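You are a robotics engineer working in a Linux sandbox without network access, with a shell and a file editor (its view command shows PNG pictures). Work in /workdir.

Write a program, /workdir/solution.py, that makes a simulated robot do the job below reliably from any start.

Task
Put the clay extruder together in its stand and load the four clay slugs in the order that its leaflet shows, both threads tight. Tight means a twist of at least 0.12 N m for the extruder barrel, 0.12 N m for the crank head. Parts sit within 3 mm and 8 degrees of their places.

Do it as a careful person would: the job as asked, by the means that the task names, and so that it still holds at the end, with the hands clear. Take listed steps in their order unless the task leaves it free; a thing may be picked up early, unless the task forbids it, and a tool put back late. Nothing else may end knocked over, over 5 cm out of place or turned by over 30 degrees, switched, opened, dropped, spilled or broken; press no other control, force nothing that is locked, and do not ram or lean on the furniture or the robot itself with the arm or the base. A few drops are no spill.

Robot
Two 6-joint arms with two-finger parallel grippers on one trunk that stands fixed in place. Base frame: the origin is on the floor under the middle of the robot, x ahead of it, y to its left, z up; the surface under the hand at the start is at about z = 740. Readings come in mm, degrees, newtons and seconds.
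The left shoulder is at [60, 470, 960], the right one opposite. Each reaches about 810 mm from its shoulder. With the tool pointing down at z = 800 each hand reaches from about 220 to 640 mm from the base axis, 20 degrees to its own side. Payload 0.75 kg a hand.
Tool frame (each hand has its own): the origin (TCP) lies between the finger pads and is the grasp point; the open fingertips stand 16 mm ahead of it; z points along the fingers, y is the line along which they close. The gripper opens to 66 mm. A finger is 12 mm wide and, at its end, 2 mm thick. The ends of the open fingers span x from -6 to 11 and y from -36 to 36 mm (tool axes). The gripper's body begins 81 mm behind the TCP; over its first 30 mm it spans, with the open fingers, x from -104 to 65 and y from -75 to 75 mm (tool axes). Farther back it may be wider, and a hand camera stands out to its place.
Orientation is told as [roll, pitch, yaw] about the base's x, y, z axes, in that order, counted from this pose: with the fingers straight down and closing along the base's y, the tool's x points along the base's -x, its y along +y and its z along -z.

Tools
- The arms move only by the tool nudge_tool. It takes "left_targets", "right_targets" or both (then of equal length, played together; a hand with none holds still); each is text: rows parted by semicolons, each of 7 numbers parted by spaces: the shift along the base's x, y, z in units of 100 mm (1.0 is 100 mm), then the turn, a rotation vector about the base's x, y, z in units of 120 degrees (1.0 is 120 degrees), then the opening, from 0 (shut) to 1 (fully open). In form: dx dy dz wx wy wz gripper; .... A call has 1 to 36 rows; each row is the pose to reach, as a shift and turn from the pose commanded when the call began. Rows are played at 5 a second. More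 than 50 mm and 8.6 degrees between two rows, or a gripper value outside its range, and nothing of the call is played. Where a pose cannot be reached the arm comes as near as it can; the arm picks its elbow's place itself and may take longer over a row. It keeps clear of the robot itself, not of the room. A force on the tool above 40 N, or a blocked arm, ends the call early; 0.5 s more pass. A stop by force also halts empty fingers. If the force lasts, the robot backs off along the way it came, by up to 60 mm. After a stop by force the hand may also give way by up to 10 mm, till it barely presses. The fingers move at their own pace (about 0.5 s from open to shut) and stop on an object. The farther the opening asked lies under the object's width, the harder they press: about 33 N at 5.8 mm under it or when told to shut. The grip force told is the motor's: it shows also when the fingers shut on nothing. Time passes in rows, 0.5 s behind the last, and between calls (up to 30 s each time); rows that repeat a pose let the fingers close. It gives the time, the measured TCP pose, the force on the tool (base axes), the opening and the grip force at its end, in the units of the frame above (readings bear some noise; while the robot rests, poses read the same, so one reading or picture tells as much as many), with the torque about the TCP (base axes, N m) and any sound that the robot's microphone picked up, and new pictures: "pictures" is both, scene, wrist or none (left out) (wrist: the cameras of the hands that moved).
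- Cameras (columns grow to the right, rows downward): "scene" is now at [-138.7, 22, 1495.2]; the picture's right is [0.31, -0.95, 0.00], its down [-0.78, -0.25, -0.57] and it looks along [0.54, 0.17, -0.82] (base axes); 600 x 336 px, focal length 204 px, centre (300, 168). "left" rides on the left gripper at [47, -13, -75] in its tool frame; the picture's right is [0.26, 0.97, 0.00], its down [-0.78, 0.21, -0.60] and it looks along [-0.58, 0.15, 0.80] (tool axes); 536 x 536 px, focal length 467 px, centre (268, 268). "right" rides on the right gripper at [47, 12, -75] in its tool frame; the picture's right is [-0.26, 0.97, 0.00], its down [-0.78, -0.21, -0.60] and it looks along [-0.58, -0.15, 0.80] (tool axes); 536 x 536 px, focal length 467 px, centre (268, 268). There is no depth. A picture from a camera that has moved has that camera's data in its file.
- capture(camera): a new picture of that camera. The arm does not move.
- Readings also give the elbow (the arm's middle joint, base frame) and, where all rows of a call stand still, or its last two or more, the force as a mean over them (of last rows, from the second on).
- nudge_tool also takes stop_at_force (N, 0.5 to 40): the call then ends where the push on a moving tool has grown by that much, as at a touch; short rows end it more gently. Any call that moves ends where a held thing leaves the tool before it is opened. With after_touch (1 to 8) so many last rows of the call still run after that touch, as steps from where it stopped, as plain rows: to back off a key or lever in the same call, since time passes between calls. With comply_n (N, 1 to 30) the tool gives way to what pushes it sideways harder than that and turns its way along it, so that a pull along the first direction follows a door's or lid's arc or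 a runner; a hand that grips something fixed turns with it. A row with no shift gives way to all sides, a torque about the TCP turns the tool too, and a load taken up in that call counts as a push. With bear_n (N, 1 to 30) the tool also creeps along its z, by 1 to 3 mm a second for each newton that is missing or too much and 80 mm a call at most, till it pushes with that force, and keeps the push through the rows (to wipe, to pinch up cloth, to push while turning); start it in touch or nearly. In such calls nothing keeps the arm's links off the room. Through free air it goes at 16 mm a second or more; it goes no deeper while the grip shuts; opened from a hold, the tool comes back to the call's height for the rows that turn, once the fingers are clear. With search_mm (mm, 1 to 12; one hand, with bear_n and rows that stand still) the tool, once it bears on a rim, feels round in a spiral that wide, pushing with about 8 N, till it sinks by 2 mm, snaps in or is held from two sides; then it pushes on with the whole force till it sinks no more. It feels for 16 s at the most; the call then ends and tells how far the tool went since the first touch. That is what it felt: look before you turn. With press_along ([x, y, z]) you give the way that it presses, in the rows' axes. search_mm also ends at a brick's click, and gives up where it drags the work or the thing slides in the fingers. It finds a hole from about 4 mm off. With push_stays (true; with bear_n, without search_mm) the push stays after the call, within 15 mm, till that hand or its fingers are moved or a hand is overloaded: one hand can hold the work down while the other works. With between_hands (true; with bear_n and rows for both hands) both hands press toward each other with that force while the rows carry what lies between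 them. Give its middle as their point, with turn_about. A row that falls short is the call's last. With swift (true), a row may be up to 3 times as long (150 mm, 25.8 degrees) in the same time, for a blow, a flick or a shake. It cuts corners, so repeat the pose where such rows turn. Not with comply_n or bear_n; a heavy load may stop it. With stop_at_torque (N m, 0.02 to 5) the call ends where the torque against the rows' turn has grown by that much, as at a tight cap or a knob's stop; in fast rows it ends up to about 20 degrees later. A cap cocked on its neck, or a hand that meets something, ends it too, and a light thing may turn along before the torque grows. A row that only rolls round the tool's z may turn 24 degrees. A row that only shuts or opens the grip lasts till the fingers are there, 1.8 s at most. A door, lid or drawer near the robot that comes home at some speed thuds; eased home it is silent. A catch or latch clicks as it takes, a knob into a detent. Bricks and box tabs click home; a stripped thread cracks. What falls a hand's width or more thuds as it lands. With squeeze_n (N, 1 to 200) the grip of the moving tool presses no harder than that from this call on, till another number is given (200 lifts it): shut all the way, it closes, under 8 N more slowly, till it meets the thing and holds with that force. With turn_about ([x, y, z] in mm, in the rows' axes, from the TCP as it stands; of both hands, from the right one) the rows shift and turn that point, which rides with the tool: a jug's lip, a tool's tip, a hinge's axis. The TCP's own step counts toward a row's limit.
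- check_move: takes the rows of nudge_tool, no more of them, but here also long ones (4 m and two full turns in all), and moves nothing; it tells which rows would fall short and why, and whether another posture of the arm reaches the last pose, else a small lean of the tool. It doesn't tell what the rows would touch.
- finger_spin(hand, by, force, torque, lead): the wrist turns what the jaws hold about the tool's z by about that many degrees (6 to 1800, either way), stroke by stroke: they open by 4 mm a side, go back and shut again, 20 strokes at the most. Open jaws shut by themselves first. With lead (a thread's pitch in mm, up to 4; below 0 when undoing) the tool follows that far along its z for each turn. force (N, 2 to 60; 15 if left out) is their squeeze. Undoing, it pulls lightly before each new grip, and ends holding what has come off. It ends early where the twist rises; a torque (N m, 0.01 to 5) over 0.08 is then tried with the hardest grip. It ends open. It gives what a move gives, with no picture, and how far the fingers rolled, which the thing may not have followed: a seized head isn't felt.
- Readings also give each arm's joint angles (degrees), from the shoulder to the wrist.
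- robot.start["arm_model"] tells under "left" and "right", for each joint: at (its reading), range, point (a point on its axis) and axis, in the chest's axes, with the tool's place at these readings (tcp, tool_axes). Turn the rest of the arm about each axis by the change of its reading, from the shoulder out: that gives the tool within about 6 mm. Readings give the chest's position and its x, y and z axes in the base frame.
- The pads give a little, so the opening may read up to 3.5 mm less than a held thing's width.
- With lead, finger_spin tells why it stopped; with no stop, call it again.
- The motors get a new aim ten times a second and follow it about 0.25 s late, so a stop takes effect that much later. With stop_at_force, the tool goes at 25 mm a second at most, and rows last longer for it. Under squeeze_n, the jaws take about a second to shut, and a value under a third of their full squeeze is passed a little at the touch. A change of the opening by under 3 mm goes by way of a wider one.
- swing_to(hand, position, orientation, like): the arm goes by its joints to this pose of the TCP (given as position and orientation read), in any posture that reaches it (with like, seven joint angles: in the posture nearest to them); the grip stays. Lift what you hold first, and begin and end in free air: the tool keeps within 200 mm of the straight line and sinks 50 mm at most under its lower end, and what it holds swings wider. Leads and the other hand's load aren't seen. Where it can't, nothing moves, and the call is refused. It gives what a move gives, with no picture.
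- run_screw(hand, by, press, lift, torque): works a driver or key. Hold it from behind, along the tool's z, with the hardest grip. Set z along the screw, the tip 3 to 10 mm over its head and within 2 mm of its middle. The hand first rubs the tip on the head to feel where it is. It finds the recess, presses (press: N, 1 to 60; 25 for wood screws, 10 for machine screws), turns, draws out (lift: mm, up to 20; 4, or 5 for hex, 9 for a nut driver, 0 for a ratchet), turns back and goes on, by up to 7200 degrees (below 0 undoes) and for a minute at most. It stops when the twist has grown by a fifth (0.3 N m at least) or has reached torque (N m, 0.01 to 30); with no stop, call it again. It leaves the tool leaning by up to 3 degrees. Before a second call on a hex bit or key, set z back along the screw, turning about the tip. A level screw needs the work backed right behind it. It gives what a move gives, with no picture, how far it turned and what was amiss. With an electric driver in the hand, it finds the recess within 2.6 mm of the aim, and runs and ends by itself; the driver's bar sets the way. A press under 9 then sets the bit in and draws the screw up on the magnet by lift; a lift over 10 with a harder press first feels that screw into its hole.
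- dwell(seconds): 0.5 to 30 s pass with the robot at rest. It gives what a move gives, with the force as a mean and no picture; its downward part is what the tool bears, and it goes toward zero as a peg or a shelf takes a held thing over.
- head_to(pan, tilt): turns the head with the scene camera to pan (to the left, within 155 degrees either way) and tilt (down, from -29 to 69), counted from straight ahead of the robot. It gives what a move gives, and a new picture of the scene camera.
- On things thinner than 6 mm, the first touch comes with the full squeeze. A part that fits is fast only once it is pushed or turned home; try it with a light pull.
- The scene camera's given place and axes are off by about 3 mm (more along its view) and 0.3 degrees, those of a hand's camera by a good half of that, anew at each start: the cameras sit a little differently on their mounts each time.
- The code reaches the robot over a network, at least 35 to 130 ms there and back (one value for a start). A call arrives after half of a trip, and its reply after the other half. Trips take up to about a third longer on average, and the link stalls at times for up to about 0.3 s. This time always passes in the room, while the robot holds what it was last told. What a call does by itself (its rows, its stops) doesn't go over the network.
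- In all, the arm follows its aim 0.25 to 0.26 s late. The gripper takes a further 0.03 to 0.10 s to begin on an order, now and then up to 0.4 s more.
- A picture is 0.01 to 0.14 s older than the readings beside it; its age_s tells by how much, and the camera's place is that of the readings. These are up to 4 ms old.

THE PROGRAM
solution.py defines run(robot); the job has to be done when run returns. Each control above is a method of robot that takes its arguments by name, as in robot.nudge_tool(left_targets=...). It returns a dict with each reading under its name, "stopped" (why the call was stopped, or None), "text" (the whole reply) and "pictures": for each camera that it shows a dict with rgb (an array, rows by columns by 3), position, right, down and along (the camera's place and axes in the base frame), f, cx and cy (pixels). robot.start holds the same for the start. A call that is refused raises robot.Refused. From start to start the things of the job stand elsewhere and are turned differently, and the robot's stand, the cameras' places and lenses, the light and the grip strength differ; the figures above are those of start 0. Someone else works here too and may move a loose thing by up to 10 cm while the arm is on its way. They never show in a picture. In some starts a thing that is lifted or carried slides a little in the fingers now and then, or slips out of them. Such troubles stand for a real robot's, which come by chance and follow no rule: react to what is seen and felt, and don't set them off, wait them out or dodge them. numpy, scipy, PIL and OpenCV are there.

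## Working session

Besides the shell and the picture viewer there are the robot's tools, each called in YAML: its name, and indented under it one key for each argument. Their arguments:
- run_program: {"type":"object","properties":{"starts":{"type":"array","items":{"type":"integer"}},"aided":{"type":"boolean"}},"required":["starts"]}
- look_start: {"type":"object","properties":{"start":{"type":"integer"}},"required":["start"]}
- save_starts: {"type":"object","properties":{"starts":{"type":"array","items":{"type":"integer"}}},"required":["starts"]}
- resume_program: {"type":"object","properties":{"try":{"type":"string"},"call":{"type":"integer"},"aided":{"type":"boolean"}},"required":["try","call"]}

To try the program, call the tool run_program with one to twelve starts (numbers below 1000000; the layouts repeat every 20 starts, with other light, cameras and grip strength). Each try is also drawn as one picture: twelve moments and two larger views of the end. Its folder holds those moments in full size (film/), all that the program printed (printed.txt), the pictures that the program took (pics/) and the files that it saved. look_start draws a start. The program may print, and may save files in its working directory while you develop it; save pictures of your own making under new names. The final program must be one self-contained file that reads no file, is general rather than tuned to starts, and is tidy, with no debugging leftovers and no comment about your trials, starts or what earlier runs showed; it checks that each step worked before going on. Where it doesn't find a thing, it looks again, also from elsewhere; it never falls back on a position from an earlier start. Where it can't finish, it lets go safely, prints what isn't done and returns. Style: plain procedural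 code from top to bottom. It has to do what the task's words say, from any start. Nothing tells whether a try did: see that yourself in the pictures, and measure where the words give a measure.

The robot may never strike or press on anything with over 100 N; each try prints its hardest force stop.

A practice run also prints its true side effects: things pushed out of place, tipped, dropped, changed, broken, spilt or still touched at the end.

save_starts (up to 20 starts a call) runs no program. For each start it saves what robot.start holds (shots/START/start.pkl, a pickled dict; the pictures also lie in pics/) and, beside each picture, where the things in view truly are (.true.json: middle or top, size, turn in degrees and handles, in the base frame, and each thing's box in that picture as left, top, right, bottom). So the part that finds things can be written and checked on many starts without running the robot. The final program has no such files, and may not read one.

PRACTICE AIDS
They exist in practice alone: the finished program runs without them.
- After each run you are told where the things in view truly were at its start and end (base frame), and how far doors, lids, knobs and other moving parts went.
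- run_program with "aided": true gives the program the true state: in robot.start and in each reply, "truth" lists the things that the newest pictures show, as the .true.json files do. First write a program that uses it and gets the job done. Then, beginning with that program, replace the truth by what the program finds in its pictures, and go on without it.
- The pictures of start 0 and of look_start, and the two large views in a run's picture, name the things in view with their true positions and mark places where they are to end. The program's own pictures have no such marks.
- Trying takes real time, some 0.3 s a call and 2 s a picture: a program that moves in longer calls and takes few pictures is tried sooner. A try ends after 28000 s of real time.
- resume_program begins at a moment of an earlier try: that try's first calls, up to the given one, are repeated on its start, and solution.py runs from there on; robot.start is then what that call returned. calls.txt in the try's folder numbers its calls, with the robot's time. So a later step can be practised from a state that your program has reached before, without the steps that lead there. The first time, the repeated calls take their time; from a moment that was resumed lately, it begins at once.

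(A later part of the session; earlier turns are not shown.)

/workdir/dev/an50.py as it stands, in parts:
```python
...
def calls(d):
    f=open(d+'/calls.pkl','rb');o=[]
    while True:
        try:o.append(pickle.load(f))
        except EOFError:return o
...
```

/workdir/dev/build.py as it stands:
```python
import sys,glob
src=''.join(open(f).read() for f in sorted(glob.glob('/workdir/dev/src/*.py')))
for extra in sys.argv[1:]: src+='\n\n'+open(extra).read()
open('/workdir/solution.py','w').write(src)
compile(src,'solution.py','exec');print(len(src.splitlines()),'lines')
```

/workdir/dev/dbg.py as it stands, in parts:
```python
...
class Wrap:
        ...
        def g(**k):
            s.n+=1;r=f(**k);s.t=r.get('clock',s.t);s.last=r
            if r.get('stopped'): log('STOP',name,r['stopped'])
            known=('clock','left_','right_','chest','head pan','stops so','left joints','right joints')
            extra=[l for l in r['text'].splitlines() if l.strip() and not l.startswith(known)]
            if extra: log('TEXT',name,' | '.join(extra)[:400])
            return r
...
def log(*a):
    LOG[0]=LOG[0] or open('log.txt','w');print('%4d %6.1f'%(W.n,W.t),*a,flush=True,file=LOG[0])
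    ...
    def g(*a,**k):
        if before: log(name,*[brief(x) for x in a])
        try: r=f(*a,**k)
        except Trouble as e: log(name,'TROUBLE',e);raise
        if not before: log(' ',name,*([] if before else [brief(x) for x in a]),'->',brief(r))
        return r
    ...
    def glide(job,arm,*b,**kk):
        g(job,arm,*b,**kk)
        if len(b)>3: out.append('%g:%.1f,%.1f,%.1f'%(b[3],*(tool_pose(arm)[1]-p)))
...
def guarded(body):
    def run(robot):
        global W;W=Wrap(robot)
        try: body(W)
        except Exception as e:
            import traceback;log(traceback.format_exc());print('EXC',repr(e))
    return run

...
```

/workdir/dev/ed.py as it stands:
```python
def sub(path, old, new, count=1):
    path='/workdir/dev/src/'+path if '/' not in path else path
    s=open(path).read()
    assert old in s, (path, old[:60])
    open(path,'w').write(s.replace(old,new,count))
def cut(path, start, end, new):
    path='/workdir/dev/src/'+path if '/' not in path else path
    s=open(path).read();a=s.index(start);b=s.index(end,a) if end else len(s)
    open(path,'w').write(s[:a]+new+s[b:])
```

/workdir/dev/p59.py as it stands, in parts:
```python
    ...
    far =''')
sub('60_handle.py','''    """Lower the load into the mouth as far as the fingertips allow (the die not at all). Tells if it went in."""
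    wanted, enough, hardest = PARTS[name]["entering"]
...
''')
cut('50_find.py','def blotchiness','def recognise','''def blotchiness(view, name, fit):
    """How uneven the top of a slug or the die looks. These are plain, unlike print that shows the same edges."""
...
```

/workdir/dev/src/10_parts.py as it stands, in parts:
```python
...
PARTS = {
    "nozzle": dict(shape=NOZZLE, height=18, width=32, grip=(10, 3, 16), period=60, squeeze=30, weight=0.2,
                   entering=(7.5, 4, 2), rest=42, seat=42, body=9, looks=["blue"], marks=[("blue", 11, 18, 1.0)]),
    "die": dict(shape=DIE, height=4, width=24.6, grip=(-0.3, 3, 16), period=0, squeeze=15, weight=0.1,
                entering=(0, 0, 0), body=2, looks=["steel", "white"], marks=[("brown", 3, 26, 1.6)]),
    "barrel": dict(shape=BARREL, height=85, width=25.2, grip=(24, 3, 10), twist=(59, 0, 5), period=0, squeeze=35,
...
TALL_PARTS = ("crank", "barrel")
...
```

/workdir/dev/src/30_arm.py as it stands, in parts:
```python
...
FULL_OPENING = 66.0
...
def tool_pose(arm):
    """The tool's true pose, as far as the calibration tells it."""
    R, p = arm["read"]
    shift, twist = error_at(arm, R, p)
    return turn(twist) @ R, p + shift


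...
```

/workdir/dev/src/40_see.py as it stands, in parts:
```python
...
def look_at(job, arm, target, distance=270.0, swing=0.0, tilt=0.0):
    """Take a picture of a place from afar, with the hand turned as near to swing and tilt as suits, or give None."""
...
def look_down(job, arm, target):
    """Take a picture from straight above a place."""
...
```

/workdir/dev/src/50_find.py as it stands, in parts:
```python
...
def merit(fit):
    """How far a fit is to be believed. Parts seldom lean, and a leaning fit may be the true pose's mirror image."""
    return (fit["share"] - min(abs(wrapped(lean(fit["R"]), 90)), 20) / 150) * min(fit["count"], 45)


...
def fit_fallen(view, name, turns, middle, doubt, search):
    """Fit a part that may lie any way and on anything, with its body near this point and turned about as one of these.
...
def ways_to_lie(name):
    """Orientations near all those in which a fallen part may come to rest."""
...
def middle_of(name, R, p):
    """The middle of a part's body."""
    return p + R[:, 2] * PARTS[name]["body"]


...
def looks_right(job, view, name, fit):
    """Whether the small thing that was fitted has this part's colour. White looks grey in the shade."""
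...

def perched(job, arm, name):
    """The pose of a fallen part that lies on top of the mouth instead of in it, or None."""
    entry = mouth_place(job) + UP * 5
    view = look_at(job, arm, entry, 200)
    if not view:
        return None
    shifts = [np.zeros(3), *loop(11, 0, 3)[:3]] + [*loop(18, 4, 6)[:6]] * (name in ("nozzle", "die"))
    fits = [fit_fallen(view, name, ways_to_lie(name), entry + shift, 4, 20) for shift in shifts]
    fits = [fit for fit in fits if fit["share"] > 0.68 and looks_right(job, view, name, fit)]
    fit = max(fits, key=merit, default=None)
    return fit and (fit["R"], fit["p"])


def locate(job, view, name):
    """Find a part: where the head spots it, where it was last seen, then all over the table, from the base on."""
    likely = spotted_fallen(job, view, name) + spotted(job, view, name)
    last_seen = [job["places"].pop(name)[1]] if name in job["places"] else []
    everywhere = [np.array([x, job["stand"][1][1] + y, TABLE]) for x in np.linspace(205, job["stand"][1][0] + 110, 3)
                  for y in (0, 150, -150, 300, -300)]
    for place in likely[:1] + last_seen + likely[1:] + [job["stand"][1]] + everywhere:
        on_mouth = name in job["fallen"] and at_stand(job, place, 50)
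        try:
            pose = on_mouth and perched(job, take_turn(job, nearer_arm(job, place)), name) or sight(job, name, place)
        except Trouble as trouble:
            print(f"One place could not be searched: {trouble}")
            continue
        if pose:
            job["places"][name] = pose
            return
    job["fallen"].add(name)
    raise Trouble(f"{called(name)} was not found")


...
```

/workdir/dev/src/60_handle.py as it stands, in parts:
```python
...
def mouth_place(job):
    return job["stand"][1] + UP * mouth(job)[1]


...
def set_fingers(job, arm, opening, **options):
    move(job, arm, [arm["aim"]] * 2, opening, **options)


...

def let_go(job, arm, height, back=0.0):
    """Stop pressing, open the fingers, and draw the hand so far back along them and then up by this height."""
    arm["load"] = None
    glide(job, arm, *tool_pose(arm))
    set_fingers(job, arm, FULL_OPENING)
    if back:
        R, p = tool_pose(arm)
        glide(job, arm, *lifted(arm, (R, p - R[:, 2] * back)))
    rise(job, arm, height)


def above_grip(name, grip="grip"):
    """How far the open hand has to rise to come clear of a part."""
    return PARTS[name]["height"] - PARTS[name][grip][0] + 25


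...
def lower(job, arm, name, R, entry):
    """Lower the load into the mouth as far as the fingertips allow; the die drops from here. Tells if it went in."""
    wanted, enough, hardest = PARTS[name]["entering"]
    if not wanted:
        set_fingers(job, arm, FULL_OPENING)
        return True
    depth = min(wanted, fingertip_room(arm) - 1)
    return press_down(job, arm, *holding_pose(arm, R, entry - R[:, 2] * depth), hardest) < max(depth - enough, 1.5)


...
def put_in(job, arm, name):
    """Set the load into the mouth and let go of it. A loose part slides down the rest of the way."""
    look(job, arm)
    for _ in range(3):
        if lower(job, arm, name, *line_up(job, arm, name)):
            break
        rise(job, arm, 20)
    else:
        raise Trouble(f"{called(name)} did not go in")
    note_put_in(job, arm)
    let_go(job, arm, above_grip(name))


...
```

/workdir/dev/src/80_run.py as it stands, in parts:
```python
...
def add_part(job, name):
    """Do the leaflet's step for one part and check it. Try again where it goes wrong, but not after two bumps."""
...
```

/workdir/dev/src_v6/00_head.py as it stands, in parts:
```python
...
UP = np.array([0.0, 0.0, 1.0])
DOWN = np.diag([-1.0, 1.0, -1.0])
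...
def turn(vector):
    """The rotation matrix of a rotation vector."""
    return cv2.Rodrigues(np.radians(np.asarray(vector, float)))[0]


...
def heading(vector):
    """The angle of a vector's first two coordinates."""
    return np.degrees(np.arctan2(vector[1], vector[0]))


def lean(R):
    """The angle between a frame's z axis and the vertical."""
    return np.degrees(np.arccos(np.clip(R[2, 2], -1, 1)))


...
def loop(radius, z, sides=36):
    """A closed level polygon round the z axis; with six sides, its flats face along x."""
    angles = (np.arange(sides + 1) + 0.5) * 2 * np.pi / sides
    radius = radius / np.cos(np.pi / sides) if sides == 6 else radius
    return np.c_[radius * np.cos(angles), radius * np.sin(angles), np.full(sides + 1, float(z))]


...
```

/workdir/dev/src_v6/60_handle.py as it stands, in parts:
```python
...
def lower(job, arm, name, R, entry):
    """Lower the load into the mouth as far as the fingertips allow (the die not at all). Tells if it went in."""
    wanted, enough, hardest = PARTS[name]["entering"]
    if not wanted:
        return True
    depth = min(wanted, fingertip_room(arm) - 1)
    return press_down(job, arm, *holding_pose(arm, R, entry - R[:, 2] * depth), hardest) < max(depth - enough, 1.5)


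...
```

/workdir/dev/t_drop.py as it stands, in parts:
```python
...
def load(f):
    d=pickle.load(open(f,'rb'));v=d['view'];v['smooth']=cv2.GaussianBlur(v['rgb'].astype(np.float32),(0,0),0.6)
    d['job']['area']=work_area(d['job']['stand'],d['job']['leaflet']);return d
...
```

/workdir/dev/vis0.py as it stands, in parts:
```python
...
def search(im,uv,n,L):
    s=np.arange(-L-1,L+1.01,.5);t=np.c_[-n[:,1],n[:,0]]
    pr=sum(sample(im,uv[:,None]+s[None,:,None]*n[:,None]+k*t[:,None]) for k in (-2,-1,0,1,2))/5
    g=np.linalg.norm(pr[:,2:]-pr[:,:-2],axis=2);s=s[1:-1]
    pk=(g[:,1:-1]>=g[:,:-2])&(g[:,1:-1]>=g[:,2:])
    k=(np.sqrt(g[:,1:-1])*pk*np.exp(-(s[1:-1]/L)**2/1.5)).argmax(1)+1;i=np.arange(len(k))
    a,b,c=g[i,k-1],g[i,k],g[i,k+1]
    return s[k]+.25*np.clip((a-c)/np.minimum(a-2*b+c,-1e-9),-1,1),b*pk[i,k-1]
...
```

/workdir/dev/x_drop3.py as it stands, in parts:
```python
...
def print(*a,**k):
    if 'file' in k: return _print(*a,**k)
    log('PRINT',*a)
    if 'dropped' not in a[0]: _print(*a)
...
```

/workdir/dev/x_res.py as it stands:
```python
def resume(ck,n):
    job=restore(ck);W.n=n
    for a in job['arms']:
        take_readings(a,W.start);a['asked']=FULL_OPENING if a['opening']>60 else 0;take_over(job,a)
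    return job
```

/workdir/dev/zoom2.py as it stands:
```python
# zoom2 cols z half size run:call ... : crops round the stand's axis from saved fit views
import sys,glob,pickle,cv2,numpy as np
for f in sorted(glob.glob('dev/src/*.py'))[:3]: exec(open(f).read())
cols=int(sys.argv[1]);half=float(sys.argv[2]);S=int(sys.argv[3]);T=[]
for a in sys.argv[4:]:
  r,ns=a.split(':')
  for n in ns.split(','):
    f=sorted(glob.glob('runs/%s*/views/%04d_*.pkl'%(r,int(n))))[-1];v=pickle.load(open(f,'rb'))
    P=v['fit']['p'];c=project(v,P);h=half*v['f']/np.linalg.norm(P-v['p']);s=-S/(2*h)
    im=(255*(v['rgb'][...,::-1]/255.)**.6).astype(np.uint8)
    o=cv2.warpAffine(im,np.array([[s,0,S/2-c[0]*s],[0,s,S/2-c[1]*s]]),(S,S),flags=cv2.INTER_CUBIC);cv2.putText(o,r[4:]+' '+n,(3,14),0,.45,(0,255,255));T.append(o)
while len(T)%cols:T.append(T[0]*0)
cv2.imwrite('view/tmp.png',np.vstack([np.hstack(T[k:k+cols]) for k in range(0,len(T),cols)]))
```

View /workdir/view/w365.png

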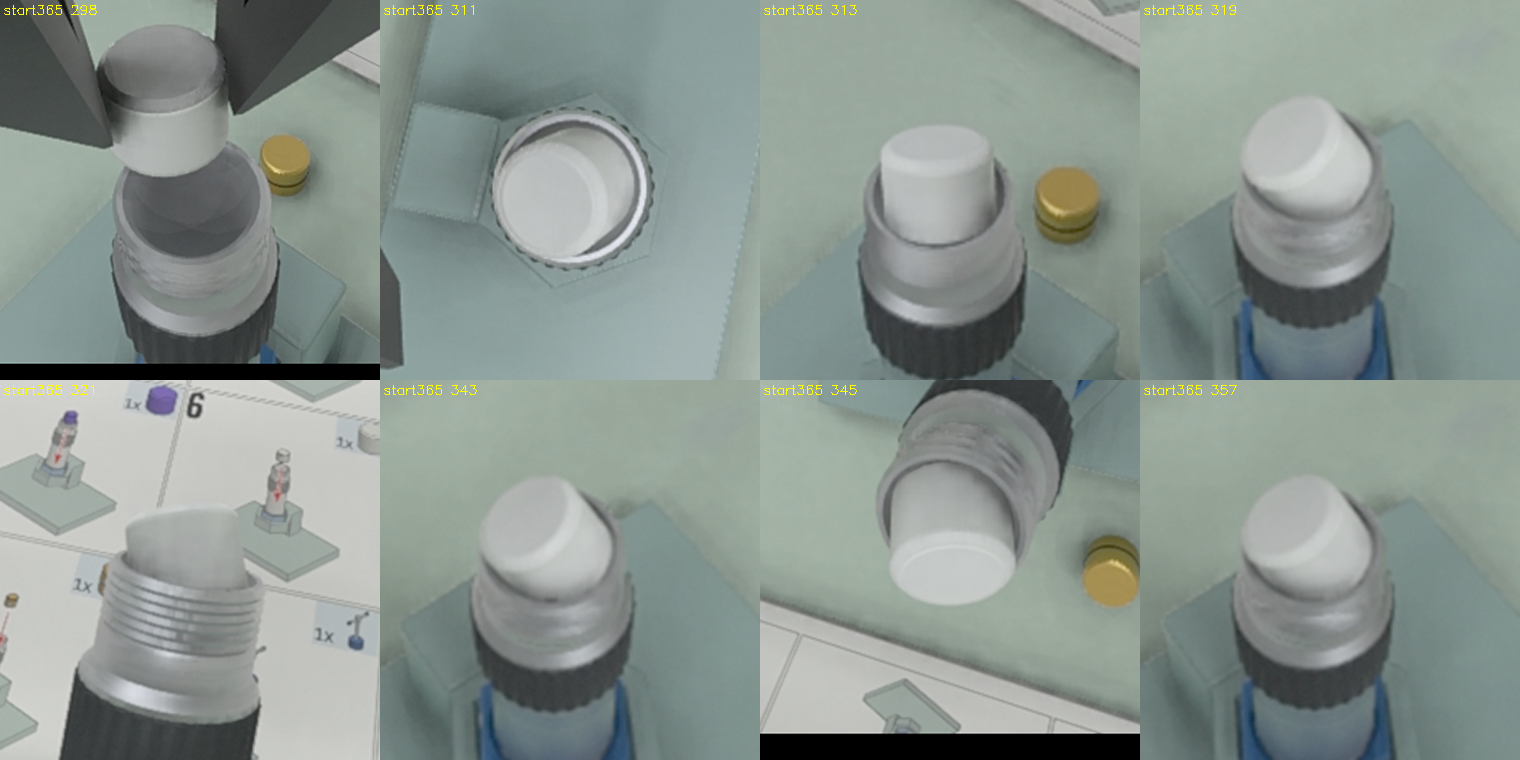

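```bash
cd /workdir && cat > dev/an77.py <<'E'
import sys,glob,re,pickle,cv2,numpy as np
np.set_printoptions(precision=1,suppress=True,linewidth=200,formatter={'float':lambda x:'%4.1f'%x})
for f in sorted(glob.glob('dev/src/*.py')): exec(open(f).read())
def loadall(f):
    out=[]
    with open(f,'rb') as h:
        try:
            while True: out.append(pickle.load(h))
        except EOFError: return out
A=[]
for d in sorted(sum([glob.glob('runs/%s_start*'%r) for r in sys.argv[1:]],[])):
    L=open(d+'/log.txt').read().splitlines();C={c['n']:c for c in loadall(d+'/calls.pkl')}
    for i,l in enumerate(L):
        m=re.search(r'^ *(\d+).* lower +\w+ (purple|white|pink|black|piston) R\[([^\]]*)\] \[([^\]]*)\] -> True',l)
        if not m: continue
        n=int(m[1]);F=turn(np.array(m[3].split(),float));e=np.array(m[4].split(),float);ld=C[n]['load'];bad=0;ring=None
        for k in L[i+1:]:
            if 'CHECKPOINT' in k: break
            if ' poke ' in k or 'stuck' in k: bad+=1
            if 'rings' in k and ring is None: ring=float(k.split()[3])
        if not ld or n+2 not in C: continue
        n0=max(k for k in C if k<=n and C[k]['load'])
        o=[F.T@(C[k]['true'][0]@ld['p']+C[k]['true'][1]-e) for k in (n0,n+1)]
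        A.append((*o[0],*o[1],lean(ld['R']@DOWN),bad,ring or 0))
        if bad: print(d[5:],m[2],*o,'tilt %.0f'%lean(ld['R']@DOWN),'ring',ring,'bad',bad)
A=np.array(A);print(len(A),'bad',(A[:,7]>0).sum());print(A.mean(0),A.std(0),sep='\n')
for c,name in((0,'before'),(3,'after')):
    r=np.hypot(A[:,c],A[:,c+1])
    for lo,hi in((0,.5),(.5,1),(1,1.5),(1.5,2),(2,9)): s=(r>=lo)&(r<hi);print(name,lo,hi,s.sum(),(A[s,7]>0).sum())
for lo,hi in((-9,-5),(-5,-4),(-4,-3),(-3,-2),(-2,9)): s=(A[:,5]>=lo)&(A[:,5]<hi);print('depth',lo,hi,s.sum(),(A[s,7]>0).sum())
for lo,hi in((0,8),(8,16),(16,28),(28,90)): s=(A[:,6]>=lo)&(A[:,6]<hi);print('tilt',lo,hi,s.sum(),(A[s,7]>0).sum())
E
python3 dev/an77.py 040 041 043 046 051
```

```text
040_start241 black [-0.0 -0.1 -6.3] [-0.1 -0.0 -4.4] tilt 5 ring 0.39 bad 1
040_start241 piston [ 0.2  0.8 -6.0] [-0.1  1.5 -5.6] tilt 13 ring 0.38 bad 1
043_start300 black [-0.8 -0.3 -5.6] [-1.2 -0.5 -7.3] tilt 12 ring 0.4 bad 1
043_start304 piston [-0.3 -0.0 -3.9] [ 0.1 -0.1 -3.7] tilt 31 ring 0.36 bad 1
043_start305 black [-0.5 -0.6 -6.4] [-1.4 -0.8 -7.7] tilt 5 ring 0.41 bad 1
043_start315 piston [-0.9  0.2 -6.0] [-0.5  0.2 -6.0] tilt 24 ring 0.41 bad 1
046_start341 black [-0.7  0.3 -5.1] [-0.7  0.3 -5.0] tilt 8 ring 0.42 bad 1
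046_start347 black [-0.7  0.3 -5.5] [-0.7  0.4 -5.5] tilt 4 ring 0.4 bad 1
046_start348 black [ 0.3  0.5 -5.4] [ 0.3 -0.1 -4.9] tilt 8 ring 0.41 bad 1
046_start358 piston [-0.4 -0.2 -5.5] [-0.5  0.2 -4.0] tilt 29 ring 0.41 bad 1
046_start359 purple [ 0.4 -0.2 -5.1] [ 1.4 -0.3 -3.7] tilt 9 ring 0.42 bad 1
051_start360 piston [-2.5  0.1 -4.0] [-2.7 -0.1 -4.3] tilt 13 ring 0.39 bad 1
051_start364 black [-0.4  0.6 -5.2] [-0.5  0.6 -5.7] tilt 1 ring 0.41 bad 1
051_start365 white [-0.8 -0.2 -3.7] [-1.9 -0.1 -0.7] tilt 16 ring 0.11 bad 2
051_start372 piston [ 0.0  0.6 -5.8] [ 0.3  0.4 -4.0] tilt 21 ring 0.41 bad 1
051_start378 black [-0.6 -0.5 -5.0] [-0.4 -0.4 -4.1] tilt 12 ring 0.35 bad 1
051_start378 piston [-0.7  0.5 -5.5] [-0.9  0.4 -5.3] tilt 29 ring 0.41 bad 1
282 bad 17
[-0.3  0.1 -5.5 -0.3  0.1 -5.4 11.2  0.1  0.6]
[ 0.8  0.5  1.1  1.1  0.6  1.5  9.3  0.3  0.1]
before 0 0.5 62 4
before 0.5 1 125 12
before 1 1.5 65 0
before 1.5 2 24 0
before 2 9 6 1
after 0 0.5 49 4
after 0.5 1 85 6
after 1 1.5 74 3
after 1.5 2 38 3
after 2 9 36 1
depth -9 -5 175 8
depth -5 -4 62 5
depth -4 -3 25 3
depth -3 -2 8 0
depth -2 9 10 1
tilt 0 8 120 4
tilt 8 16 83 7
tilt 16 28 63 3
tilt 28 90 16 3
```

```bash
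cd /workdir && grep -H ' perched ' runs/0[345]*/log.txt | cut -c6-150 | sed 's#/log.txt##'
```

```text
038_start211: 431 1040.6   perched  right piston -> None
038_start211: 528 1316.2   perched  right crank -> None
038_start237: 139  321.5   perched  right die -> None
038_start237: 159  369.0   perched  right die -> None
038_start237: 181  421.4   perched  right die -> None
038_start237: 200  466.9   perched  right die -> None
038_start237: 229  535.3   perched  right die -> None
039_start237: 143  326.1   perched  right die -> None
041_start278:  97  215.6   perched  right die -> None
041_start278: 124  276.7   perched  right die -> None
041_start278: 144  325.4   perched  right die -> None
041_start278: 168  382.1   perched  right die -> None
041_start278: 214  491.1   perched  right die -> None
044_start307:  61  150.7   perched  left nozzle -> (R[ 0.4 -0.6 -3. ] [415.4 119.  792.7])
045_start321: 108  249.4   perched  right die -> None
045_start321: 328  732.2   perched  right pink -> None
045_start321: 398  934.0   perched  right black -> (R[-6.7 95.3  4.8] [412.2 -15.9 886.6])
045_start321: 414  988.8   perched  right black -> (R[-8.8 96.9  3.8] [414.2 -14.4 882.9])
045_start321: 422 1014.8   perched  right black -> (R[-20.9  82.7  30.1] [416.3 -16.4 880.4])
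045_start321: 430 1039.3   perched  right black -> (R[-12.4  93.1  -3.9] [414.5 -14.2 883.1])
045_start321: 438 1064.9   perched  right black -> (R[ -5.8 103.3   4.7] [412.4 -15.3 887.1])
045_start326: 458 1104.3   perched  left crank -> None
045_start336: 639 1485.8   perched  left crank -> None
046_start351:  81  181.1   perched  right die -> None
046_start351: 102  225.6   perched  right die -> None
046_start351: 121  266.7   perched  right die -> None
046_start351: 141  310.0   perched  right die -> None
046_start351: 167  368.8   perched  right die -> None
051_start365: 313  599.9   perched  right white -> (R[-33.5  76.3  40.2] [414.1  28.6 877.2])
051_start365: 319  617.9   perched  left white -> (R[ 4.5 99.  -1.2] [411.7  37.6 879.1])
051_start365: 327  643.6   perched  left white -> (R[ 7.7 98.3  3.4] [411.4  37.5 880. ])
051_start365: 335  669.7   perched  left white -> (R[ 0.6 97.2 -1.4] [411.2  37.8 880.1])
051_start365: 343  695.9   perched  left white -> (R[-1.8 89.4 -2. ] [413.1  36.7 876.3])
051_start365: 357  735.8   perched  left white -> (R[ 3.2 97.4 -3.2] [412.6  37.2 878.4])
```

```bash
cd /workdir && awk '$1>=380 && $1<=400' runs/045_start321/log.txt | grep -v '  fit \|travel\|steer' | cut -c1-150; cat > dev/an78.py <<'E'
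import sys,glob,re,pickle,cv2,time,numpy as np
np.set_printoptions(precision=1,suppress=True,linewidth=200)
for f in sorted(glob.glob('dev/src/*.py')): exec(open(f).read())
def V(r,n):
    v=pickle.load(open(sorted(glob.glob('runs/%s/views/%04d_*.pkl'%(r,n)))[0],'rb'));v['smooth']=cv2.GaussianBlur(v['rgb'].astype(np.float32),(0,0),0.6);return v
def show(f,name): return 'lean %3.0f hd %4.0f sh %.2f n %3d mid %s merit %.1f'%(lean(f['R']),heading(f['R'][:,2]),f['share'],f['count'],middle_of(name,f['R'],f['p']),merit(f))
for r,name,a,b in (('051_start365','white',311,313),('045_start321','black',int(sys.argv[1]),398)):
    top,side=V(r,a),V(r,b);entry=top['fit']['p']+UP*5;print(r,entry)
    shifts=[np.zeros(3),*loop(11,0,3)[:3]]
    for tag,v,w in(('side',side,top),('top',top,side)):
        t=time.time();fits=[fit_fallen(v,name,[R],entry+s,4,20) for s in shifts for R in ways_to_lie(name)];fits.sort(key=merit,reverse=True);seen=[]
        for f in fits:
            if f['share']<0.5 or any(abs(f['R'][:,2]@g['R'][:,2])>0.98 for g in seen): continue
            seen.append(f);g=fit_fallen(w,name,[f['R']],middle_of(name,f['R'],f['p']),3,10);print(tag,show(f,name),'|',show(g,name),'turn %.0f'%np.degrees(np.arccos(min(1,f['R'][:,2]@g['R'][:,2]))))
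            if len(seen)>5: break
        print(time.time()-t)
E
n=$(awk '$1<398 && /fit measure_mouth/{n=$1} END{print n}' runs/045_start321/log.txt); python3 dev/an78.py $n; python3 dev/zoom2.py 4 32 380 045_start321:$n,398,414,422
```

```text
 380  894.9   plan  black -> {score=8.89 arm=right R=R[-83.9 151.2   5.9]}
 380  894.9 pick  right black (8 3 16) R[-83.9 151.2   5.9]
 385  904.2   fingers 0 -> 17.8 10.9
 386  906.2 put_in  right black
 388  910.8 TEXT nudge_tool heard: thud
 389  911.7 DROP black row 13 of 23 [393.  -20.8 955.2]
 389  911.7 line_up TROUBLE dropped
 389  911.7 put_in TROUBLE dropped
 389  911.7 PRINT Trouble with the black slug: dropped
 389  911.7 recover 
 389  911.7 note_loss  right
 390  913.3 TEXT nudge_tool heard: thud
 391  914.5   fingers 66.0 -> 65.6 0.0
 392  917.5   rise 70 [ 0.5 -0.4 68.9]
 394  923.8 TRUTH black n394 [-143.0, -171.0, 55.0] tilt 90
 394  923.8 locate   black
 394  923.8 look_at  right [496.  -30.  747.5] 270 0.00
 396  929.6 RECOG black None | not in view
 396  929.6 look_at  right [423.2 -11.1 885.7] 200
 398  934.0   perched  right black -> (R[-6.7 95.3  4.8] [412.2 -15.9 886.6])
 398  934.0 turn_over  black
 398  934.0 pick  right black (7.50 3 12) R[ -8.4 125.2   3.2]
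 400  941.8 pick TROUBLE the black slug is no longer where it was
 400  941.8 turn_over TROUBLE the black slug is no longer where it was
 400  941.8 PRINT Trouble with the black slug: the black slug is no longer where it was
 400  941.8 recover 
051_start365 [418.2  34.8 879.1]
side lean  83 hd   47 sh 0.92 n  54 mid [419.2  34.3 878. ] merit 39.2 | lean  94 hd   45 sh 0.63 n  75 mid [420.4  36.5 880.7] merit 26.9 turn 12
side lean  24 hd   44 sh 0.90 n  66 mid [419.   34.2 878.7] merit 34.7 | lean  26 hd   45 sh 0.87 n 112 mid [418.8  35.1 880.6] merit 33.4 turn 1
side lean  72 hd   41 sh 0.89 n  51 mid [418.8  33.9 879.4] merit 34.4 | lean  66 hd   43 sh 0.55 n  98 mid [420.3  36.3 881.3] merit 18.8 turn 6
side lean 101 hd  -30 sh 0.76 n  51 mid [419.8  35.  877.1] merit 30.9 | lean 108 hd  -26 sh 0.57 n  79 mid [419.2  34.  881.7] merit 20.2 turn 8
side lean  92 hd  120 sh 0.69 n  51 mid [417.   33.8 881.4] merit 30.2 | lean 106 hd  119 sh 0.57 n  80 mid [418.   35.8 883.7] merit 20.9 turn 13
side lean  89 hd -172 sh 0.66 n  65 mid [420.1  35.8 877. ] merit 29.4 | lean  84 hd -165 sh 0.44 n  76 mid [420.1  36.7 877.3] merit 17.8 turn 10
1.0341806411743164
top lean  26 hd   44 sh 0.87 n 111 mid [418.8  35.1 880.6] merit 33.3 | lean  24 hd   44 sh 0.90 n  66 mid [418.9  34.2 878.8] merit 34.6 turn 1
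top lean  13 hd -148 sh 0.73 n 109 mid [422.1  38.  878.7] merit 29.0 | lean  23 hd -145 sh 0.62 n  72 mid [419.5  34.2 877.7] merit 21.8 turn 11
top lean  95 hd   31 sh 0.64 n  75 mid [420.1  37.2 880.6] merit 27.4 | lean  81 hd   38 sh 0.84 n  54 mid [418.7  34.1 878.6] merit 35.2 turn 15
top lean  26 hd -132 sh 0.72 n 111 mid [422.3  38.7 878.8] merit 26.5 | lean  29 hd -130 sh 0.60 n  70 mid [419.5  35.2 877.6] merit 21.2 turn 3
top lean  98 hd   54 sh 0.62 n  76 mid [420.4  37.  880.9] merit 25.7 | lean  82 hd   46 sh 0.92 n  54 mid [419.2  34.5 877.8] merit 39.0 turn 18
top lean  96 hd  -24 sh 0.58 n  76 mid [422.   36.7 879.8] merit 24.1 | lean 102 hd  -31 sh 0.80 n  52 mid [419.4  34.6 877.9] merit 32.7 turn 9
1.0257575511932373
045_start321 [421.8 -10.6 884.4]
side lean  87 hd   34 sh 0.76 n  50 mid [423.3 -11.5 878.7] merit 33.2 | lean  91 hd   35 sh 0.41 n  79 mid [425.9 -11.4 880.1] merit 17.9 turn 4
side lean  97 hd   11 sh 0.76 n  54 mid [419.9 -14.4 884.9] merit 32.3 | lean 104 hd   13 sh 0.49 n  83 mid [420.5 -13.8 882.8] merit 17.5 turn 8
side lean  33 hd -115 sh 0.84 n  71 mid [421.6 -12.6 884.1] merit 31.6 | lean  35 hd -119 sh 0.53 n 121 mid [421.8 -11.  887.3] merit 17.8 turn 3
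side lean  94 hd -174 sh 0.69 n  63 mid [421.8 -13.4 882.6] merit 30.0 | lean 101 hd -167 sh 0.47 n  83 mid [420.3 -13.8 881.2] merit 18.1 turn 9
side lean  33 hd -173 sh 0.79 n  71 mid [422.6 -12.4 882.3] merit 29.4 | lean  42 hd -177 sh 0.50 n 117 mid [422.2 -11.6 885.8] merit 16.4 turn 9
side lean  90 hd   57 sh 0.64 n  52 mid [421.  -12.7 882.3] merit 28.9 | lean  86 hd   59 sh 0.42 n  80 mid [419.1 -10.9 884.1] merit 17.5 turn 5
0.998788595199585
top lean   6 hd    0 sh 0.56 n 115 mid [424.8 -10.2 883.5] merit 23.4 | lean   6 hd   -8 sh 0.52 n  70 mid [420.6 -13.6 882.9] merit 21.6 turn 1
top lean  35 hd    1 sh 0.64 n 120 mid [421.5 -10.5 887.3] merit 22.7 | lean  34 hd   -3 sh 0.64 n  66 mid [420.7 -14.1 884.2] merit 23.0 turn 2
top lean  94 hd  -31 sh 0.53 n  81 mid [426.   -9.9 884.7] merit 22.4 | lean 106 hd  -19 sh 0.69 n  52 mid [422.5 -12.  882.2] merit 26.3 turn 16
top lean  99 hd  -62 sh 0.55 n  82 mid [421.9 -13.5 883.7] merit 22.1 | lean 115 hd  -61 sh 0.55 n  50 mid [421.8 -13.5 884. ] merit 18.7 turn 16
top lean  35 hd   29 sh 0.62 n 119 mid [421.5 -10.8 887.3] merit 21.8 | lean  35 hd   33 sh 0.67 n  64 mid [422.  -12.1 881.9] merit 24.2 turn 2
top lean  30 hd -178 sh 0.61 n 122 mid [423.1 -10.5 890.4] merit 21.4 | lean  32 hd -165 sh 0.78 n  72 mid [420.7 -14.  886.7] merit 29.1 turn 7
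1.1640782356262207
```

View /workdir/view/tmp.png

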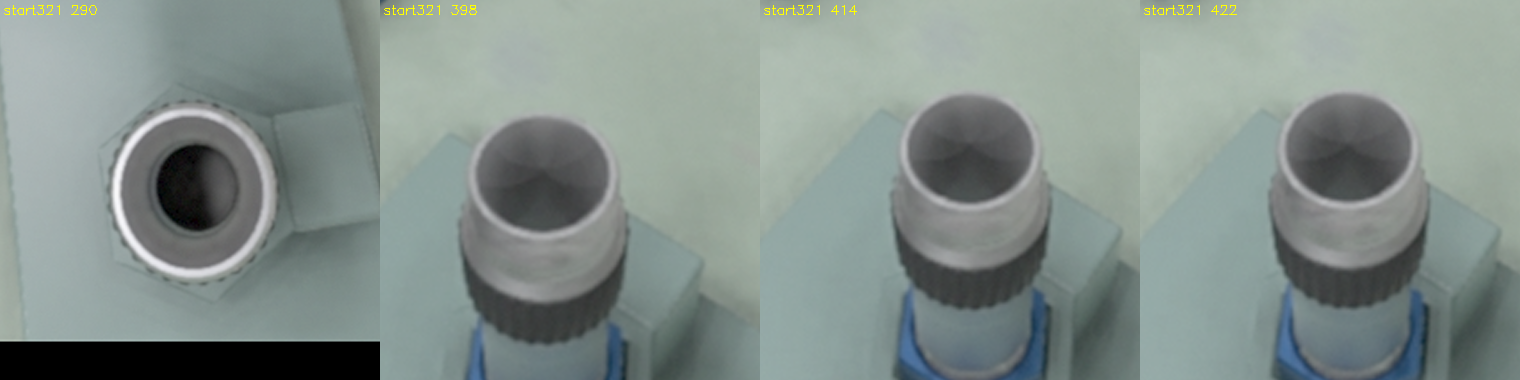

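```bash
cd /workdir && cat > dev/p60.py <<'E'
from ed import *
sub('60_handle.py','''    """Lower the load into the mouth as far as the fingertips allow; the die drops from here. Tells if it went in."""
    wanted, enough, hardest = PARTS[name]["entering"]
    if not wanted:
        set_fingers(job, arm, FULL_OPENING)
        return True
''','''    """Lower the load into the mouth as far as the fingertips allow (the die not at all). Tells if it went in."""
    wanted, enough, hardest = PARTS[name]["entering"]
    if not wanted:
        return True
''')
cut('60_handle.py','def let_go','    set_fingers(job, arm, FULL_OPENING)\n    if back','''def let_go(job, arm, height, back=0.0, pressing=True):
    """Stop pressing, open the fingers, and draw the hand so far back along them and then up by this height."""
    arm["load"] = None
    if pressing:
        glide(job, arm, *tool_pose(arm))
''')
sub('60_handle.py','''    """Set the load into the mouth and let go of it. A loose part slides down the rest of the way."""''',
'''    """Set the load into the mouth and let go of it. A loose part slides down the rest of the way, from a still hand."""''')
sub('60_handle.py','''    let_go(job, arm, above_grip(name))
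''','''    let_go(job, arm, above_grip(name), pressing="seat" in PARTS[name])
''')
cut('50_find.py','def perched','def locate','''def perched(job, arm, name):
    """The pose of a fallen part that lies on top of the mouth instead of in it, or None.

    From the side, a small part that leans looks like its mirror image. A picture from above tells the two apart.
    """
    entry = mouth_place(job) + UP * 5
    view = look_at(job, arm, entry, 200)
    if not view:
        return None
    shifts = [np.zeros(3), *loop(11, 0, 3)[:3]] + [*loop(18, 4, 6)[:6]] * (name in ("nozzle", "die"))
    fits = [fit_fallen(view, name, [R], entry + shift, 4, 20) for shift in shifts for R in ways_to_lie(name)]
    fits = [fit for fit in fits if fit["share"] > 0.68 and looks_right(job, view, name, fit)]
    if fits and name not in TALL_PARTS:
        view = look_down(job, arm, entry)
        fits = [fit_fallen(view, name, [fit["R"]], middle_of(name, fit["R"], fit["p"]), 3, 10) for fit in fits]
    fit = max((fit for fit in fits if fit["share"] > 0.6), key=merit, default=None)
    return fit and (fit["R"], fit["p"])


''')
E
cd dev && python3 p60.py && cd .. && awk 'length>120' dev/src/*.py; cat dev/x_res.py dev/x4.py; ls runs/051_start365/ck; sed -n 295,320p runs/051_start365/calls.txt | cut -c1-100; grep -n "fit_fallen" dev/dbg.py
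```

```text
def resume(ck,n):
    job=restore(ck);W.n=n
    for a in job['arms']:
        take_readings(a,W.start);a['asked']=FULL_OPENING if a['opening']>60 else 0;take_over(job,a)
    return job
def status(job,arm,tag):
    view=look_down(job,arm,mouth_place(job));R,entry=measure_mouth(job,view);ring,blue=blue_round(view,entry)
    print(tag,'call',W.n,'square',lies_square(view,'die',R,entry,0.3),'ptp %.2f low %.0f'%(np.ptp(blue),heading(blue@ring)))
    return lies_square(view,'die',R,entry,0.3),heading(blue@ring)
def push(job,arm,low,r0,r1,z1,hardest):
    entry=mouth_place(job);solids,points=obstacles(job,entry),hand_points(FULL_OPENING);F=turn(UP*low)
    choices=[(*best_yaw(arm,FINGERTIPS,solids,points,F,entry+UP*25,tilt,180),tilt) for tilt in range(0,45,4)]
    s,yaw,tilt=max(choices,key=lambda c:c[0]-c[2]/8);print('  push',s,yaw,tilt,'low',low)
    travel(job,arm,*lifted(arm,grip_pose(FINGERTIPS,entry+UP*35,yaw,tilt)))
    entry=measure_mouth(job,look(job,arm))[1]
    set_fingers(job,arm,0,squeeze_n=10)
    steer(job,arm,*grip_pose(FINGERTIPS,entry+F@[-r0,0,12],yaw,tilt),0.7,3)
    g=press_down(job,arm,*grip_pose(FINGERTIPS,entry+F@[-r0,0,-4],yaw,tilt),hardest);print('  contact z %.1f'%(g-4));snap(job,arm,'p')
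    if r1!=r0:
        for k in np.linspace(0,1,4)[1:]:
            glide(job,arm,*grip_pose(FINGERTIPS,entry+F@[-(r0+(r1-r0)*k),0,g-4+(z1-g+4)*k],yaw,tilt),2.0,hardest)
            R,p=tool_pose(arm);print('   at',F.T@(p+R@[3,0,16]-entry))
        snap(job,arm,'q')
    rise(job,arm,35);set_fingers(job,arm,FULL_OPENING)
def start():
    job=resume('/workdir/runs/046_start351/ck/0056_die.pkl',77);job['put_in'].append('die');job['working']=arm=job['arms'][1];return job,arm
def body(robot):
    job,arm=start()
    ok,low=status(job,arm,'start')
    for a in TRIALS:
        push(job,arm,low,*a);ok,low=status(job,arm,str(a))
        if ok: break
TRIALS=[(10,3,-6,1),(12,3,-3,0.5),(11,3,-6,4)]
run=guarded(body)
0027_nozzle.pkl
0064_die.pkl
0091_barrel.pkl
0122_barrel_in.pkl
0257_purple.pkl
0284_white.pkl
295 561.0 s nudge_tool
296 561.8 s nudge_tool
297 567.5 s nudge_tool
298 568.3 s nudge_tool
299 570.1 s nudge_tool
300 570.9 s nudge_tool
301 572.5 s nudge_tool
302 574.0 s nudge_tool
303 575.6 s nudge_tool
304 577.2 s nudge_tool
305 579.1 s nudge_tool
306 580.9 s nudge_tool
307 582.4 s nudge_tool
308 583.8 s nudge_tool
309 585.9 s nudge_tool
310 592.1 s nudge_tool
311 592.9 s nudge_tool
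312 599.2 s nudge_tool
313 599.9 s nudge_tool
314 606.2 s nudge_tool
315 607.3 s head_to
316 612.5 s nudge_tool
317 613.3 s nudge_tool
318 617.2 s nudge_tool
319 617.9 s nudge_tool
320 625.2 s nudge_tool
38:_fit_fallen=fit_fallen
39:def fit_fallen(view,name,turns,*a):
40:    f=_fit_fallen(view,name,turns,*a);shape=PARTS[name]['shape'];who='fallen'
```

```bash
cd /workdir && python3 - <<'E'
s=open('dev/dbg.py').read()
s=s.replace("""who='fallen'
""","""who='fallen'
    if a[1:]==(4,20) and f['share']<0.85 or a[1:]==(3,10) and f['share']<0.62: return f
""",1)
open('dev/dbg.py','w').write(s)
E
cat > dev/x6.py <<'E'
NOPOKE=False
if NOPOKE:
    def poke(job,arm,goal): pass
def body(robot):
    job=resume('/workdir/runs/051_start365/ck/0284_white.pkl',309);job['put_in'].append('white');job['places'].pop('white',None);job['working']=job['arms'][1]
    add_part(job,'white');print('white is in')
run=guarded(body)
E
python3 dev/build.py dev/dbg.py dev/x_res.py dev/x6.py
```

```text
1988 lines
```

resume_program:
  try: "051_start365"
  call: 309

```text
start 365: the program ran to its end; ended at 644 s after 21 calls; force stops 0; side effects: none; picture: runs/052_start365/film.png
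truly, at the start (base frame, mm): extruder nozzle middle [531.0, 5.0, 749.0], turned 164.0 degrees; die disc middle [336.0, -91.0, 757.0], turned -115.0 degrees; purple clay slug middle [490.0, 170.0, 747.0], turned 75.0 degrees; white clay slug middle [405.0, -122.0, 747.0], turned 29.0 degrees; pink clay slug middle [320.0, 2.0, 747.0], turned -125.0 degrees; black clay slug middle [333.0, 156.0, 747.0], turned -120.0 degrees; brass piston middle [518.0, 70.0, 748.0], turned -103.0 degrees; extruder barrel middle [238.0, 74.0, 783.0], turned 2.0 degrees; crank head middle [498.0, -181.0, 779.0], turned 146.0 degrees; die rest middle [336.0, -91.0, 747.0], turned -115.0 degrees; extruder stand middle [425.0, 35.0, 765.0], turned -90.0 degrees; oval teal stone middle [365.0, -285.0, 745.0], turned -90.0 degrees; label middle [393.0, 373.0, 802.0], turned -90.0 degrees; small daisy stone middle [330.0, -332.0, 745.0], turned -70.0 degrees; round yellow stone middle [430.0, -285.0, 745.0], turned -105.0 degrees; purple teardrop stone middle [398.0, -334.0, 745.0], turned -115.0 degrees
truly, at the end (base frame, mm): extruder nozzle middle [425.0, 35.0, 791.0], turned 148.0 degrees; purple clay slug middle [425.0, 36.0, 798.0], turned 61.0 degrees; white clay slug middle [425.0, 35.0, 813.0], turned 87.0 degrees; pink clay slug middle [320.0, 2.0, 747.0], turned -125.0 degrees; black clay slug middle [333.0, 156.0, 747.0], turned -120.0 degrees; brass piston middle [518.0, 70.0, 748.0], turned -103.0 degrees; extruder barrel middle [425.0, 35.0, 833.0], turned 126.0 degrees; crank head middle [498.0, -181.0, 779.0], turned 146.0 degrees; extruder stand middle [425.0, 35.0, 765.0], turned -90.0 degrees; label middle [393.0, 373.0, 802.0], turned -90.0 degrees; die rest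 middle [335.0, -91.0, 747.0], turned -115.0 degrees; pink mailer right inner wall middle [343.0, 463.0, 741.0], turned to -0.0 degrees (shut 90.0, open 0.0); pink mailer right wall top middle [343.0, 494.0, 741.0], turned to -0.0 degrees (shut 90.0, open 0.0); label stand middle [395.0, 373.0, 771.0], turned -90.0 degrees; pink mailer right outer wall middle [343.0, 525.0, 741.0], turned to -0.0 degrees (shut 90.0, open 0.0); pink mailer right front ear middle [265.0, 534.0, 741.0], turned to -0.0 degrees (shut 90.0, open 0.0)
truly, parts that move: pink mailer right inner wall turns from 90 (shut) to 0 (open) degrees: -0 at the start, -0 to -0 on the way, -0 at the end; pink mailer right wall top turns from 90 (shut) to 0 (open) degrees: -0 at the start, -0 to -0 on the way, -0 at the end; pink mailer right outer wall turns from 90 (shut) to 0 (open) degrees: -0 at the start, -0 to -0 on the way, -0 at the end; pink mailer right front ear turns from 90 (shut) to 0 (open) degrees: -0 at the start, -0 to -0 on the way, -0 at the end; pink mailer right back ear turns from 90 (shut) to 0 (open) degrees: 0 at the start, 0 to 0 on the way, 0 at the end
white is in
```

```bash
cd /workdir && grep -v '  fit \|travel\|steer' runs/052_start365/log.txt | cut -c1-170; sed -i 's/^NOPOKE=False/NOPOKE=True/' dev/x6.py; python3 dev/build.py dev/dbg.py dev/x_res.py dev/x6.py
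```

```text
 311  587.5 check_inside  right white
 313  594.5   measure_mouth   -> (R[-0.3  0.7  0.3] [418.   34.1 874.7])
 313  594.5   rings 0.09 000000000000000000000000000000000000000000
 313  594.5   rings 0.09 000000000000000000000000000000000000000000
 313  594.5 look_at  right [419.3  35.1 880.8] 200
 317  609.9   perched  right white -> (R[-7.  24.9 59. ] [416.6  32.7 874.1])
 317  609.9 poke  right [-0. -0. -3.]
 319  617.2   measure_mouth   -> (R[-0.2  1.   0.5] [418.6  34.1 876.8])
 320  622.1   fingers 0 -> 0.0 0.1
 326  633.5   down 0:-0.5,-0.3,15.5 0:0.8,-0.5,14.1 0:0.4,-0.3,9.7 0:0.0,-0.9,2.9 0:0.1,-0.3,-3.4
 327  635.6   rise 35.0 [ 0.8 -0.  36.4]
 328  637.0   fingers 66.0 -> 66.0 0.1
 330  643.8   measure_mouth   -> (R[-0.2  0.7  0.4] [418.2  34.1 874. ])
 330  643.8   rings 0.93 000000000235642101123568986321000111111100
 330  643.8 PRINT white is in
1988 lines
```

resume_program:
  try: "051_start365"
  call: 309

```text
start 365: the program ran to its end; ended at 790 s after 80 calls; force stops 0; side effects: none; picture: runs/053_start365/film.png
truly, at the start (base frame, mm): extruder nozzle middle [531.0, 5.0, 749.0], turned 164.0 degrees; die disc middle [336.0, -91.0, 757.0], turned -115.0 degrees; purple clay slug middle [490.0, 170.0, 747.0], turned 75.0 degrees; white clay slug middle [405.0, -122.0, 747.0], turned 29.0 degrees; pink clay slug middle [320.0, 2.0, 747.0], turned -125.0 degrees; black clay slug middle [333.0, 156.0, 747.0], turned -120.0 degrees; brass piston middle [518.0, 70.0, 748.0], turned -103.0 degrees; extruder barrel middle [238.0, 74.0, 783.0], turned 2.0 degrees; crank head middle [498.0, -181.0, 779.0], turned 146.0 degrees; die rest middle [336.0, -91.0, 747.0], turned -115.0 degrees; extruder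 stand middle [425.0, 35.0, 765.0], turned -90.0 degrees; oval teal stone middle [365.0, -285.0, 745.0], turned -90.0 degrees; label middle [393.0, 373.0, 802.0], turned -90.0 degrees; small daisy stone middle [330.0, -332.0, 745.0], turned -70.0 degrees; round yellow stone middle [430.0, -285.0, 745.0], turned -105.0 degrees; purple teardrop stone middle [398.0, -334.0, 745.0], turned -115.0 degrees
truly, at the end (base frame, mm): extruder nozzle middle [425.0, 35.0, 791.0], turned 150.0 degrees; purple clay slug middle [425.0, 36.0, 798.0], turned 63.0 degrees; white clay slug middle [425.0, 34.0, 813.0], turned 153.0 degrees; black clay slug middle [333.0, 156.0, 747.0], turned -120.0 degrees; brass piston middle [518.0, 70.0, 748.0], turned -103.0 degrees; extruder barrel middle [425.0, 35.0, 833.0], turned 128.0 degrees; crank head middle [498.0, -181.0, 779.0], turned 146.0 degrees; extruder stand middle [425.0, 35.0, 765.0], turned -90.0 degrees; brass necklace middle [394.0, -490.0, 753.0], turned -90.0 degrees; die rest middle [335.0, -91.0, 747.0], turned -115.0 degrees; setting pad middle [395.0, -490.0, 745.0], turned -90.0 degrees; extruder leaflet middle [675.0, -41.0, 873.0], turned -91.0 degrees; small daisy stone middle [330.0, -332.0, 745.0], turned -70.0 degrees; purple teardrop stone middle [398.0, -334.0, 745.0], turned -115.0 degrees; square pink stone middle [465.0, -332.0, 745.0], turned -80.0 degrees; label middle [393.0, 373.0, 802.0], turned -90.0 degrees
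truly, parts that move: pink mailer right inner wall turns from 90 (shut) to 0 (open) degrees: -0 at the start, -0 to -0 on the way, -0 at the end; pink mailer right wall top turns from 90 (shut) to 0 (open) degrees: -0 at the start, -0 to -0 on the way, -0 at the end; pink mailer right outer wall turns from 90 (shut) to 0 (open) degrees: -0 at the start, -0 to -0 on the way, -0 at the end; pink mailer right front ear turns from 90 (shut) to 0 (open) degrees: -0 at the start, -0 to -0 on the way, -0 at the end; pink mailer right back ear turns from 90 (shut) to 0 (open) degrees: 0 at the start, 0 to 0 on the way, 0 at the end
Trouble with the white slug: the white slug is stuck in the mouth
white is in
```

```bash
cd /workdir && for s in 374 378 372; do echo == $s; grep -E 'twists|stroke |screw|fingers 0 -> 3[0-9]|fingers 0 -> 2[4-6]' runs/051_start$s/log.txt | cut -c1-250 | awk '/screw/{print} /twists/{t=$0} /fingers/{f=$0} /stroke /{print f; print t; print}' | tail -$([ $s = 378 ] && echo 15 || echo 9); done; cat > dev/an79.py <<'E'
import sys,pickle,numpy as np
def loadall(f):
    out=[]
    with open(f,'rb') as h:
        try:
            while True: out.append(pickle.load(h))
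        except EOFError: return out
C=loadall('runs/%s/calls.pkl'%sys.argv[1]);a,b=int(sys.argv[2]),int(sys.argv[3])
for c in C:
    if a<=c['n']<=b: print(c['n'],c['rows'],'cmd %.1f read %.1f lag %.2f'%(c['qc'][5],c['qr'][5],c['qc'][5]-c['qr'][5]),'T',c['T'],'op',c['op'])
E
```

```text
== 374
 553 1055.6   fingers 0 -> 33.0 20.5
 568 1074.6   twists 2 -2 1 -3 2 1 0 2 -2 -1 2 2 2 1 -3
 568 1074.6   stroke 180 turned 180 dev [-0.4 -0.3 -4. ] [ 0.5  0.6 -0.5] op 32.4
 576 1096.5   fingers 0 -> 32.8 21.0
 591 1114.3   twists -3 2 2 3 -1 0 -1 1 2 0 -0 4 2 1 3
 591 1114.3   stroke 181 turned 180 dev [ 0.1 -1.1 -2.4] [ 0.9  0.2 -0.4] op 32.1
 603 1142.1   fingers 0 -> 32.4 21.0
 610 1149.6   twists 7 18 14 18 17 16 13
 610 1149.6   stroke 184 turned 31 dev [-0.  -0.9 -0.7] [ 0.7  0.1 -0.1] op 33.0
== 378
 601 1180.7   fingers 0 -> 33.1 24.3
 614 1195.7   twists -0 4 1 -3 -0 -3 -1 -7 -5 -1 -3 -5 -5
 614 1195.7   stroke 148 turned 148 dev [-2.4 -1.7 -1.7] [ 0.4  0.6 -0.6] op 33.1
 623 1215.2   fingers 0 -> 33.1 25.3
 626 1218.7   twists -4 2 -2
 626 1218.7   stroke 34 turned 32 dev [-0.2  0.9  0.1] [0.8 1.8 0.3] op 33.4
 636 1242.9   fingers 0 -> 32.8 24.8
 649 1257.7   twists 2 2 5 1 -1 -0 2 -1 -6 -8 -1 -2 -3
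 649 1257.7   stroke 148 turned 148 dev [-3.1 -1.5 -1.4] [ 0.1  1.  -0.5] op 32.8
 657 1275.1   fingers 0 -> 33.3 24.5
 660 1278.5   twists -1 -2 -4
 660 1278.5   stroke 35 turned 32 dev [-0.4  0.4  0.1] [-0.2  0.5  0.4] op 33.3
 668 1299.8   fingers 0 -> 33.2 25.3
 680 1313.2   twists 6 4 7 0 6 10 16 12 19 18 20 22
 680 1313.2   stroke 148 turned 91 dev [-3.  -1.6 -1.6] [ 0.1  0.3 -0.4] op 33.5
== 372
 531 1061.8   fingers 0 -> 33.0 32.5
 547 1081.3   twists 2 0 3 3 -1 1 5 2 -0 3 -0 6 4 8 4 2
 547 1081.3   stroke 183 turned 184 dev [-0.1 -0.  -0.8] [ 0.   0.1 -0.1] op 33.0
 556 1105.1   fingers 0 -> 32.7 33.5
 571 1123.5   twists 3 3 -3 -2 5 4 8 3 3 3 5 1 3 6 1
 571 1123.5   stroke 180 turned 179 dev [-0.   0.1 -0.9] [ 0.2  0.2 -0.1] op 32.7
 579 1146.0   fingers 0 -> 32.9 33.0
 588 1156.0   twists 7 18 17 21 14 27 24 32 30
 588 1156.0   stroke 181 turned 35 dev [-0.2 -0.3 -0.5] [ 0.5  0.1 -0.1] op 32.9
```

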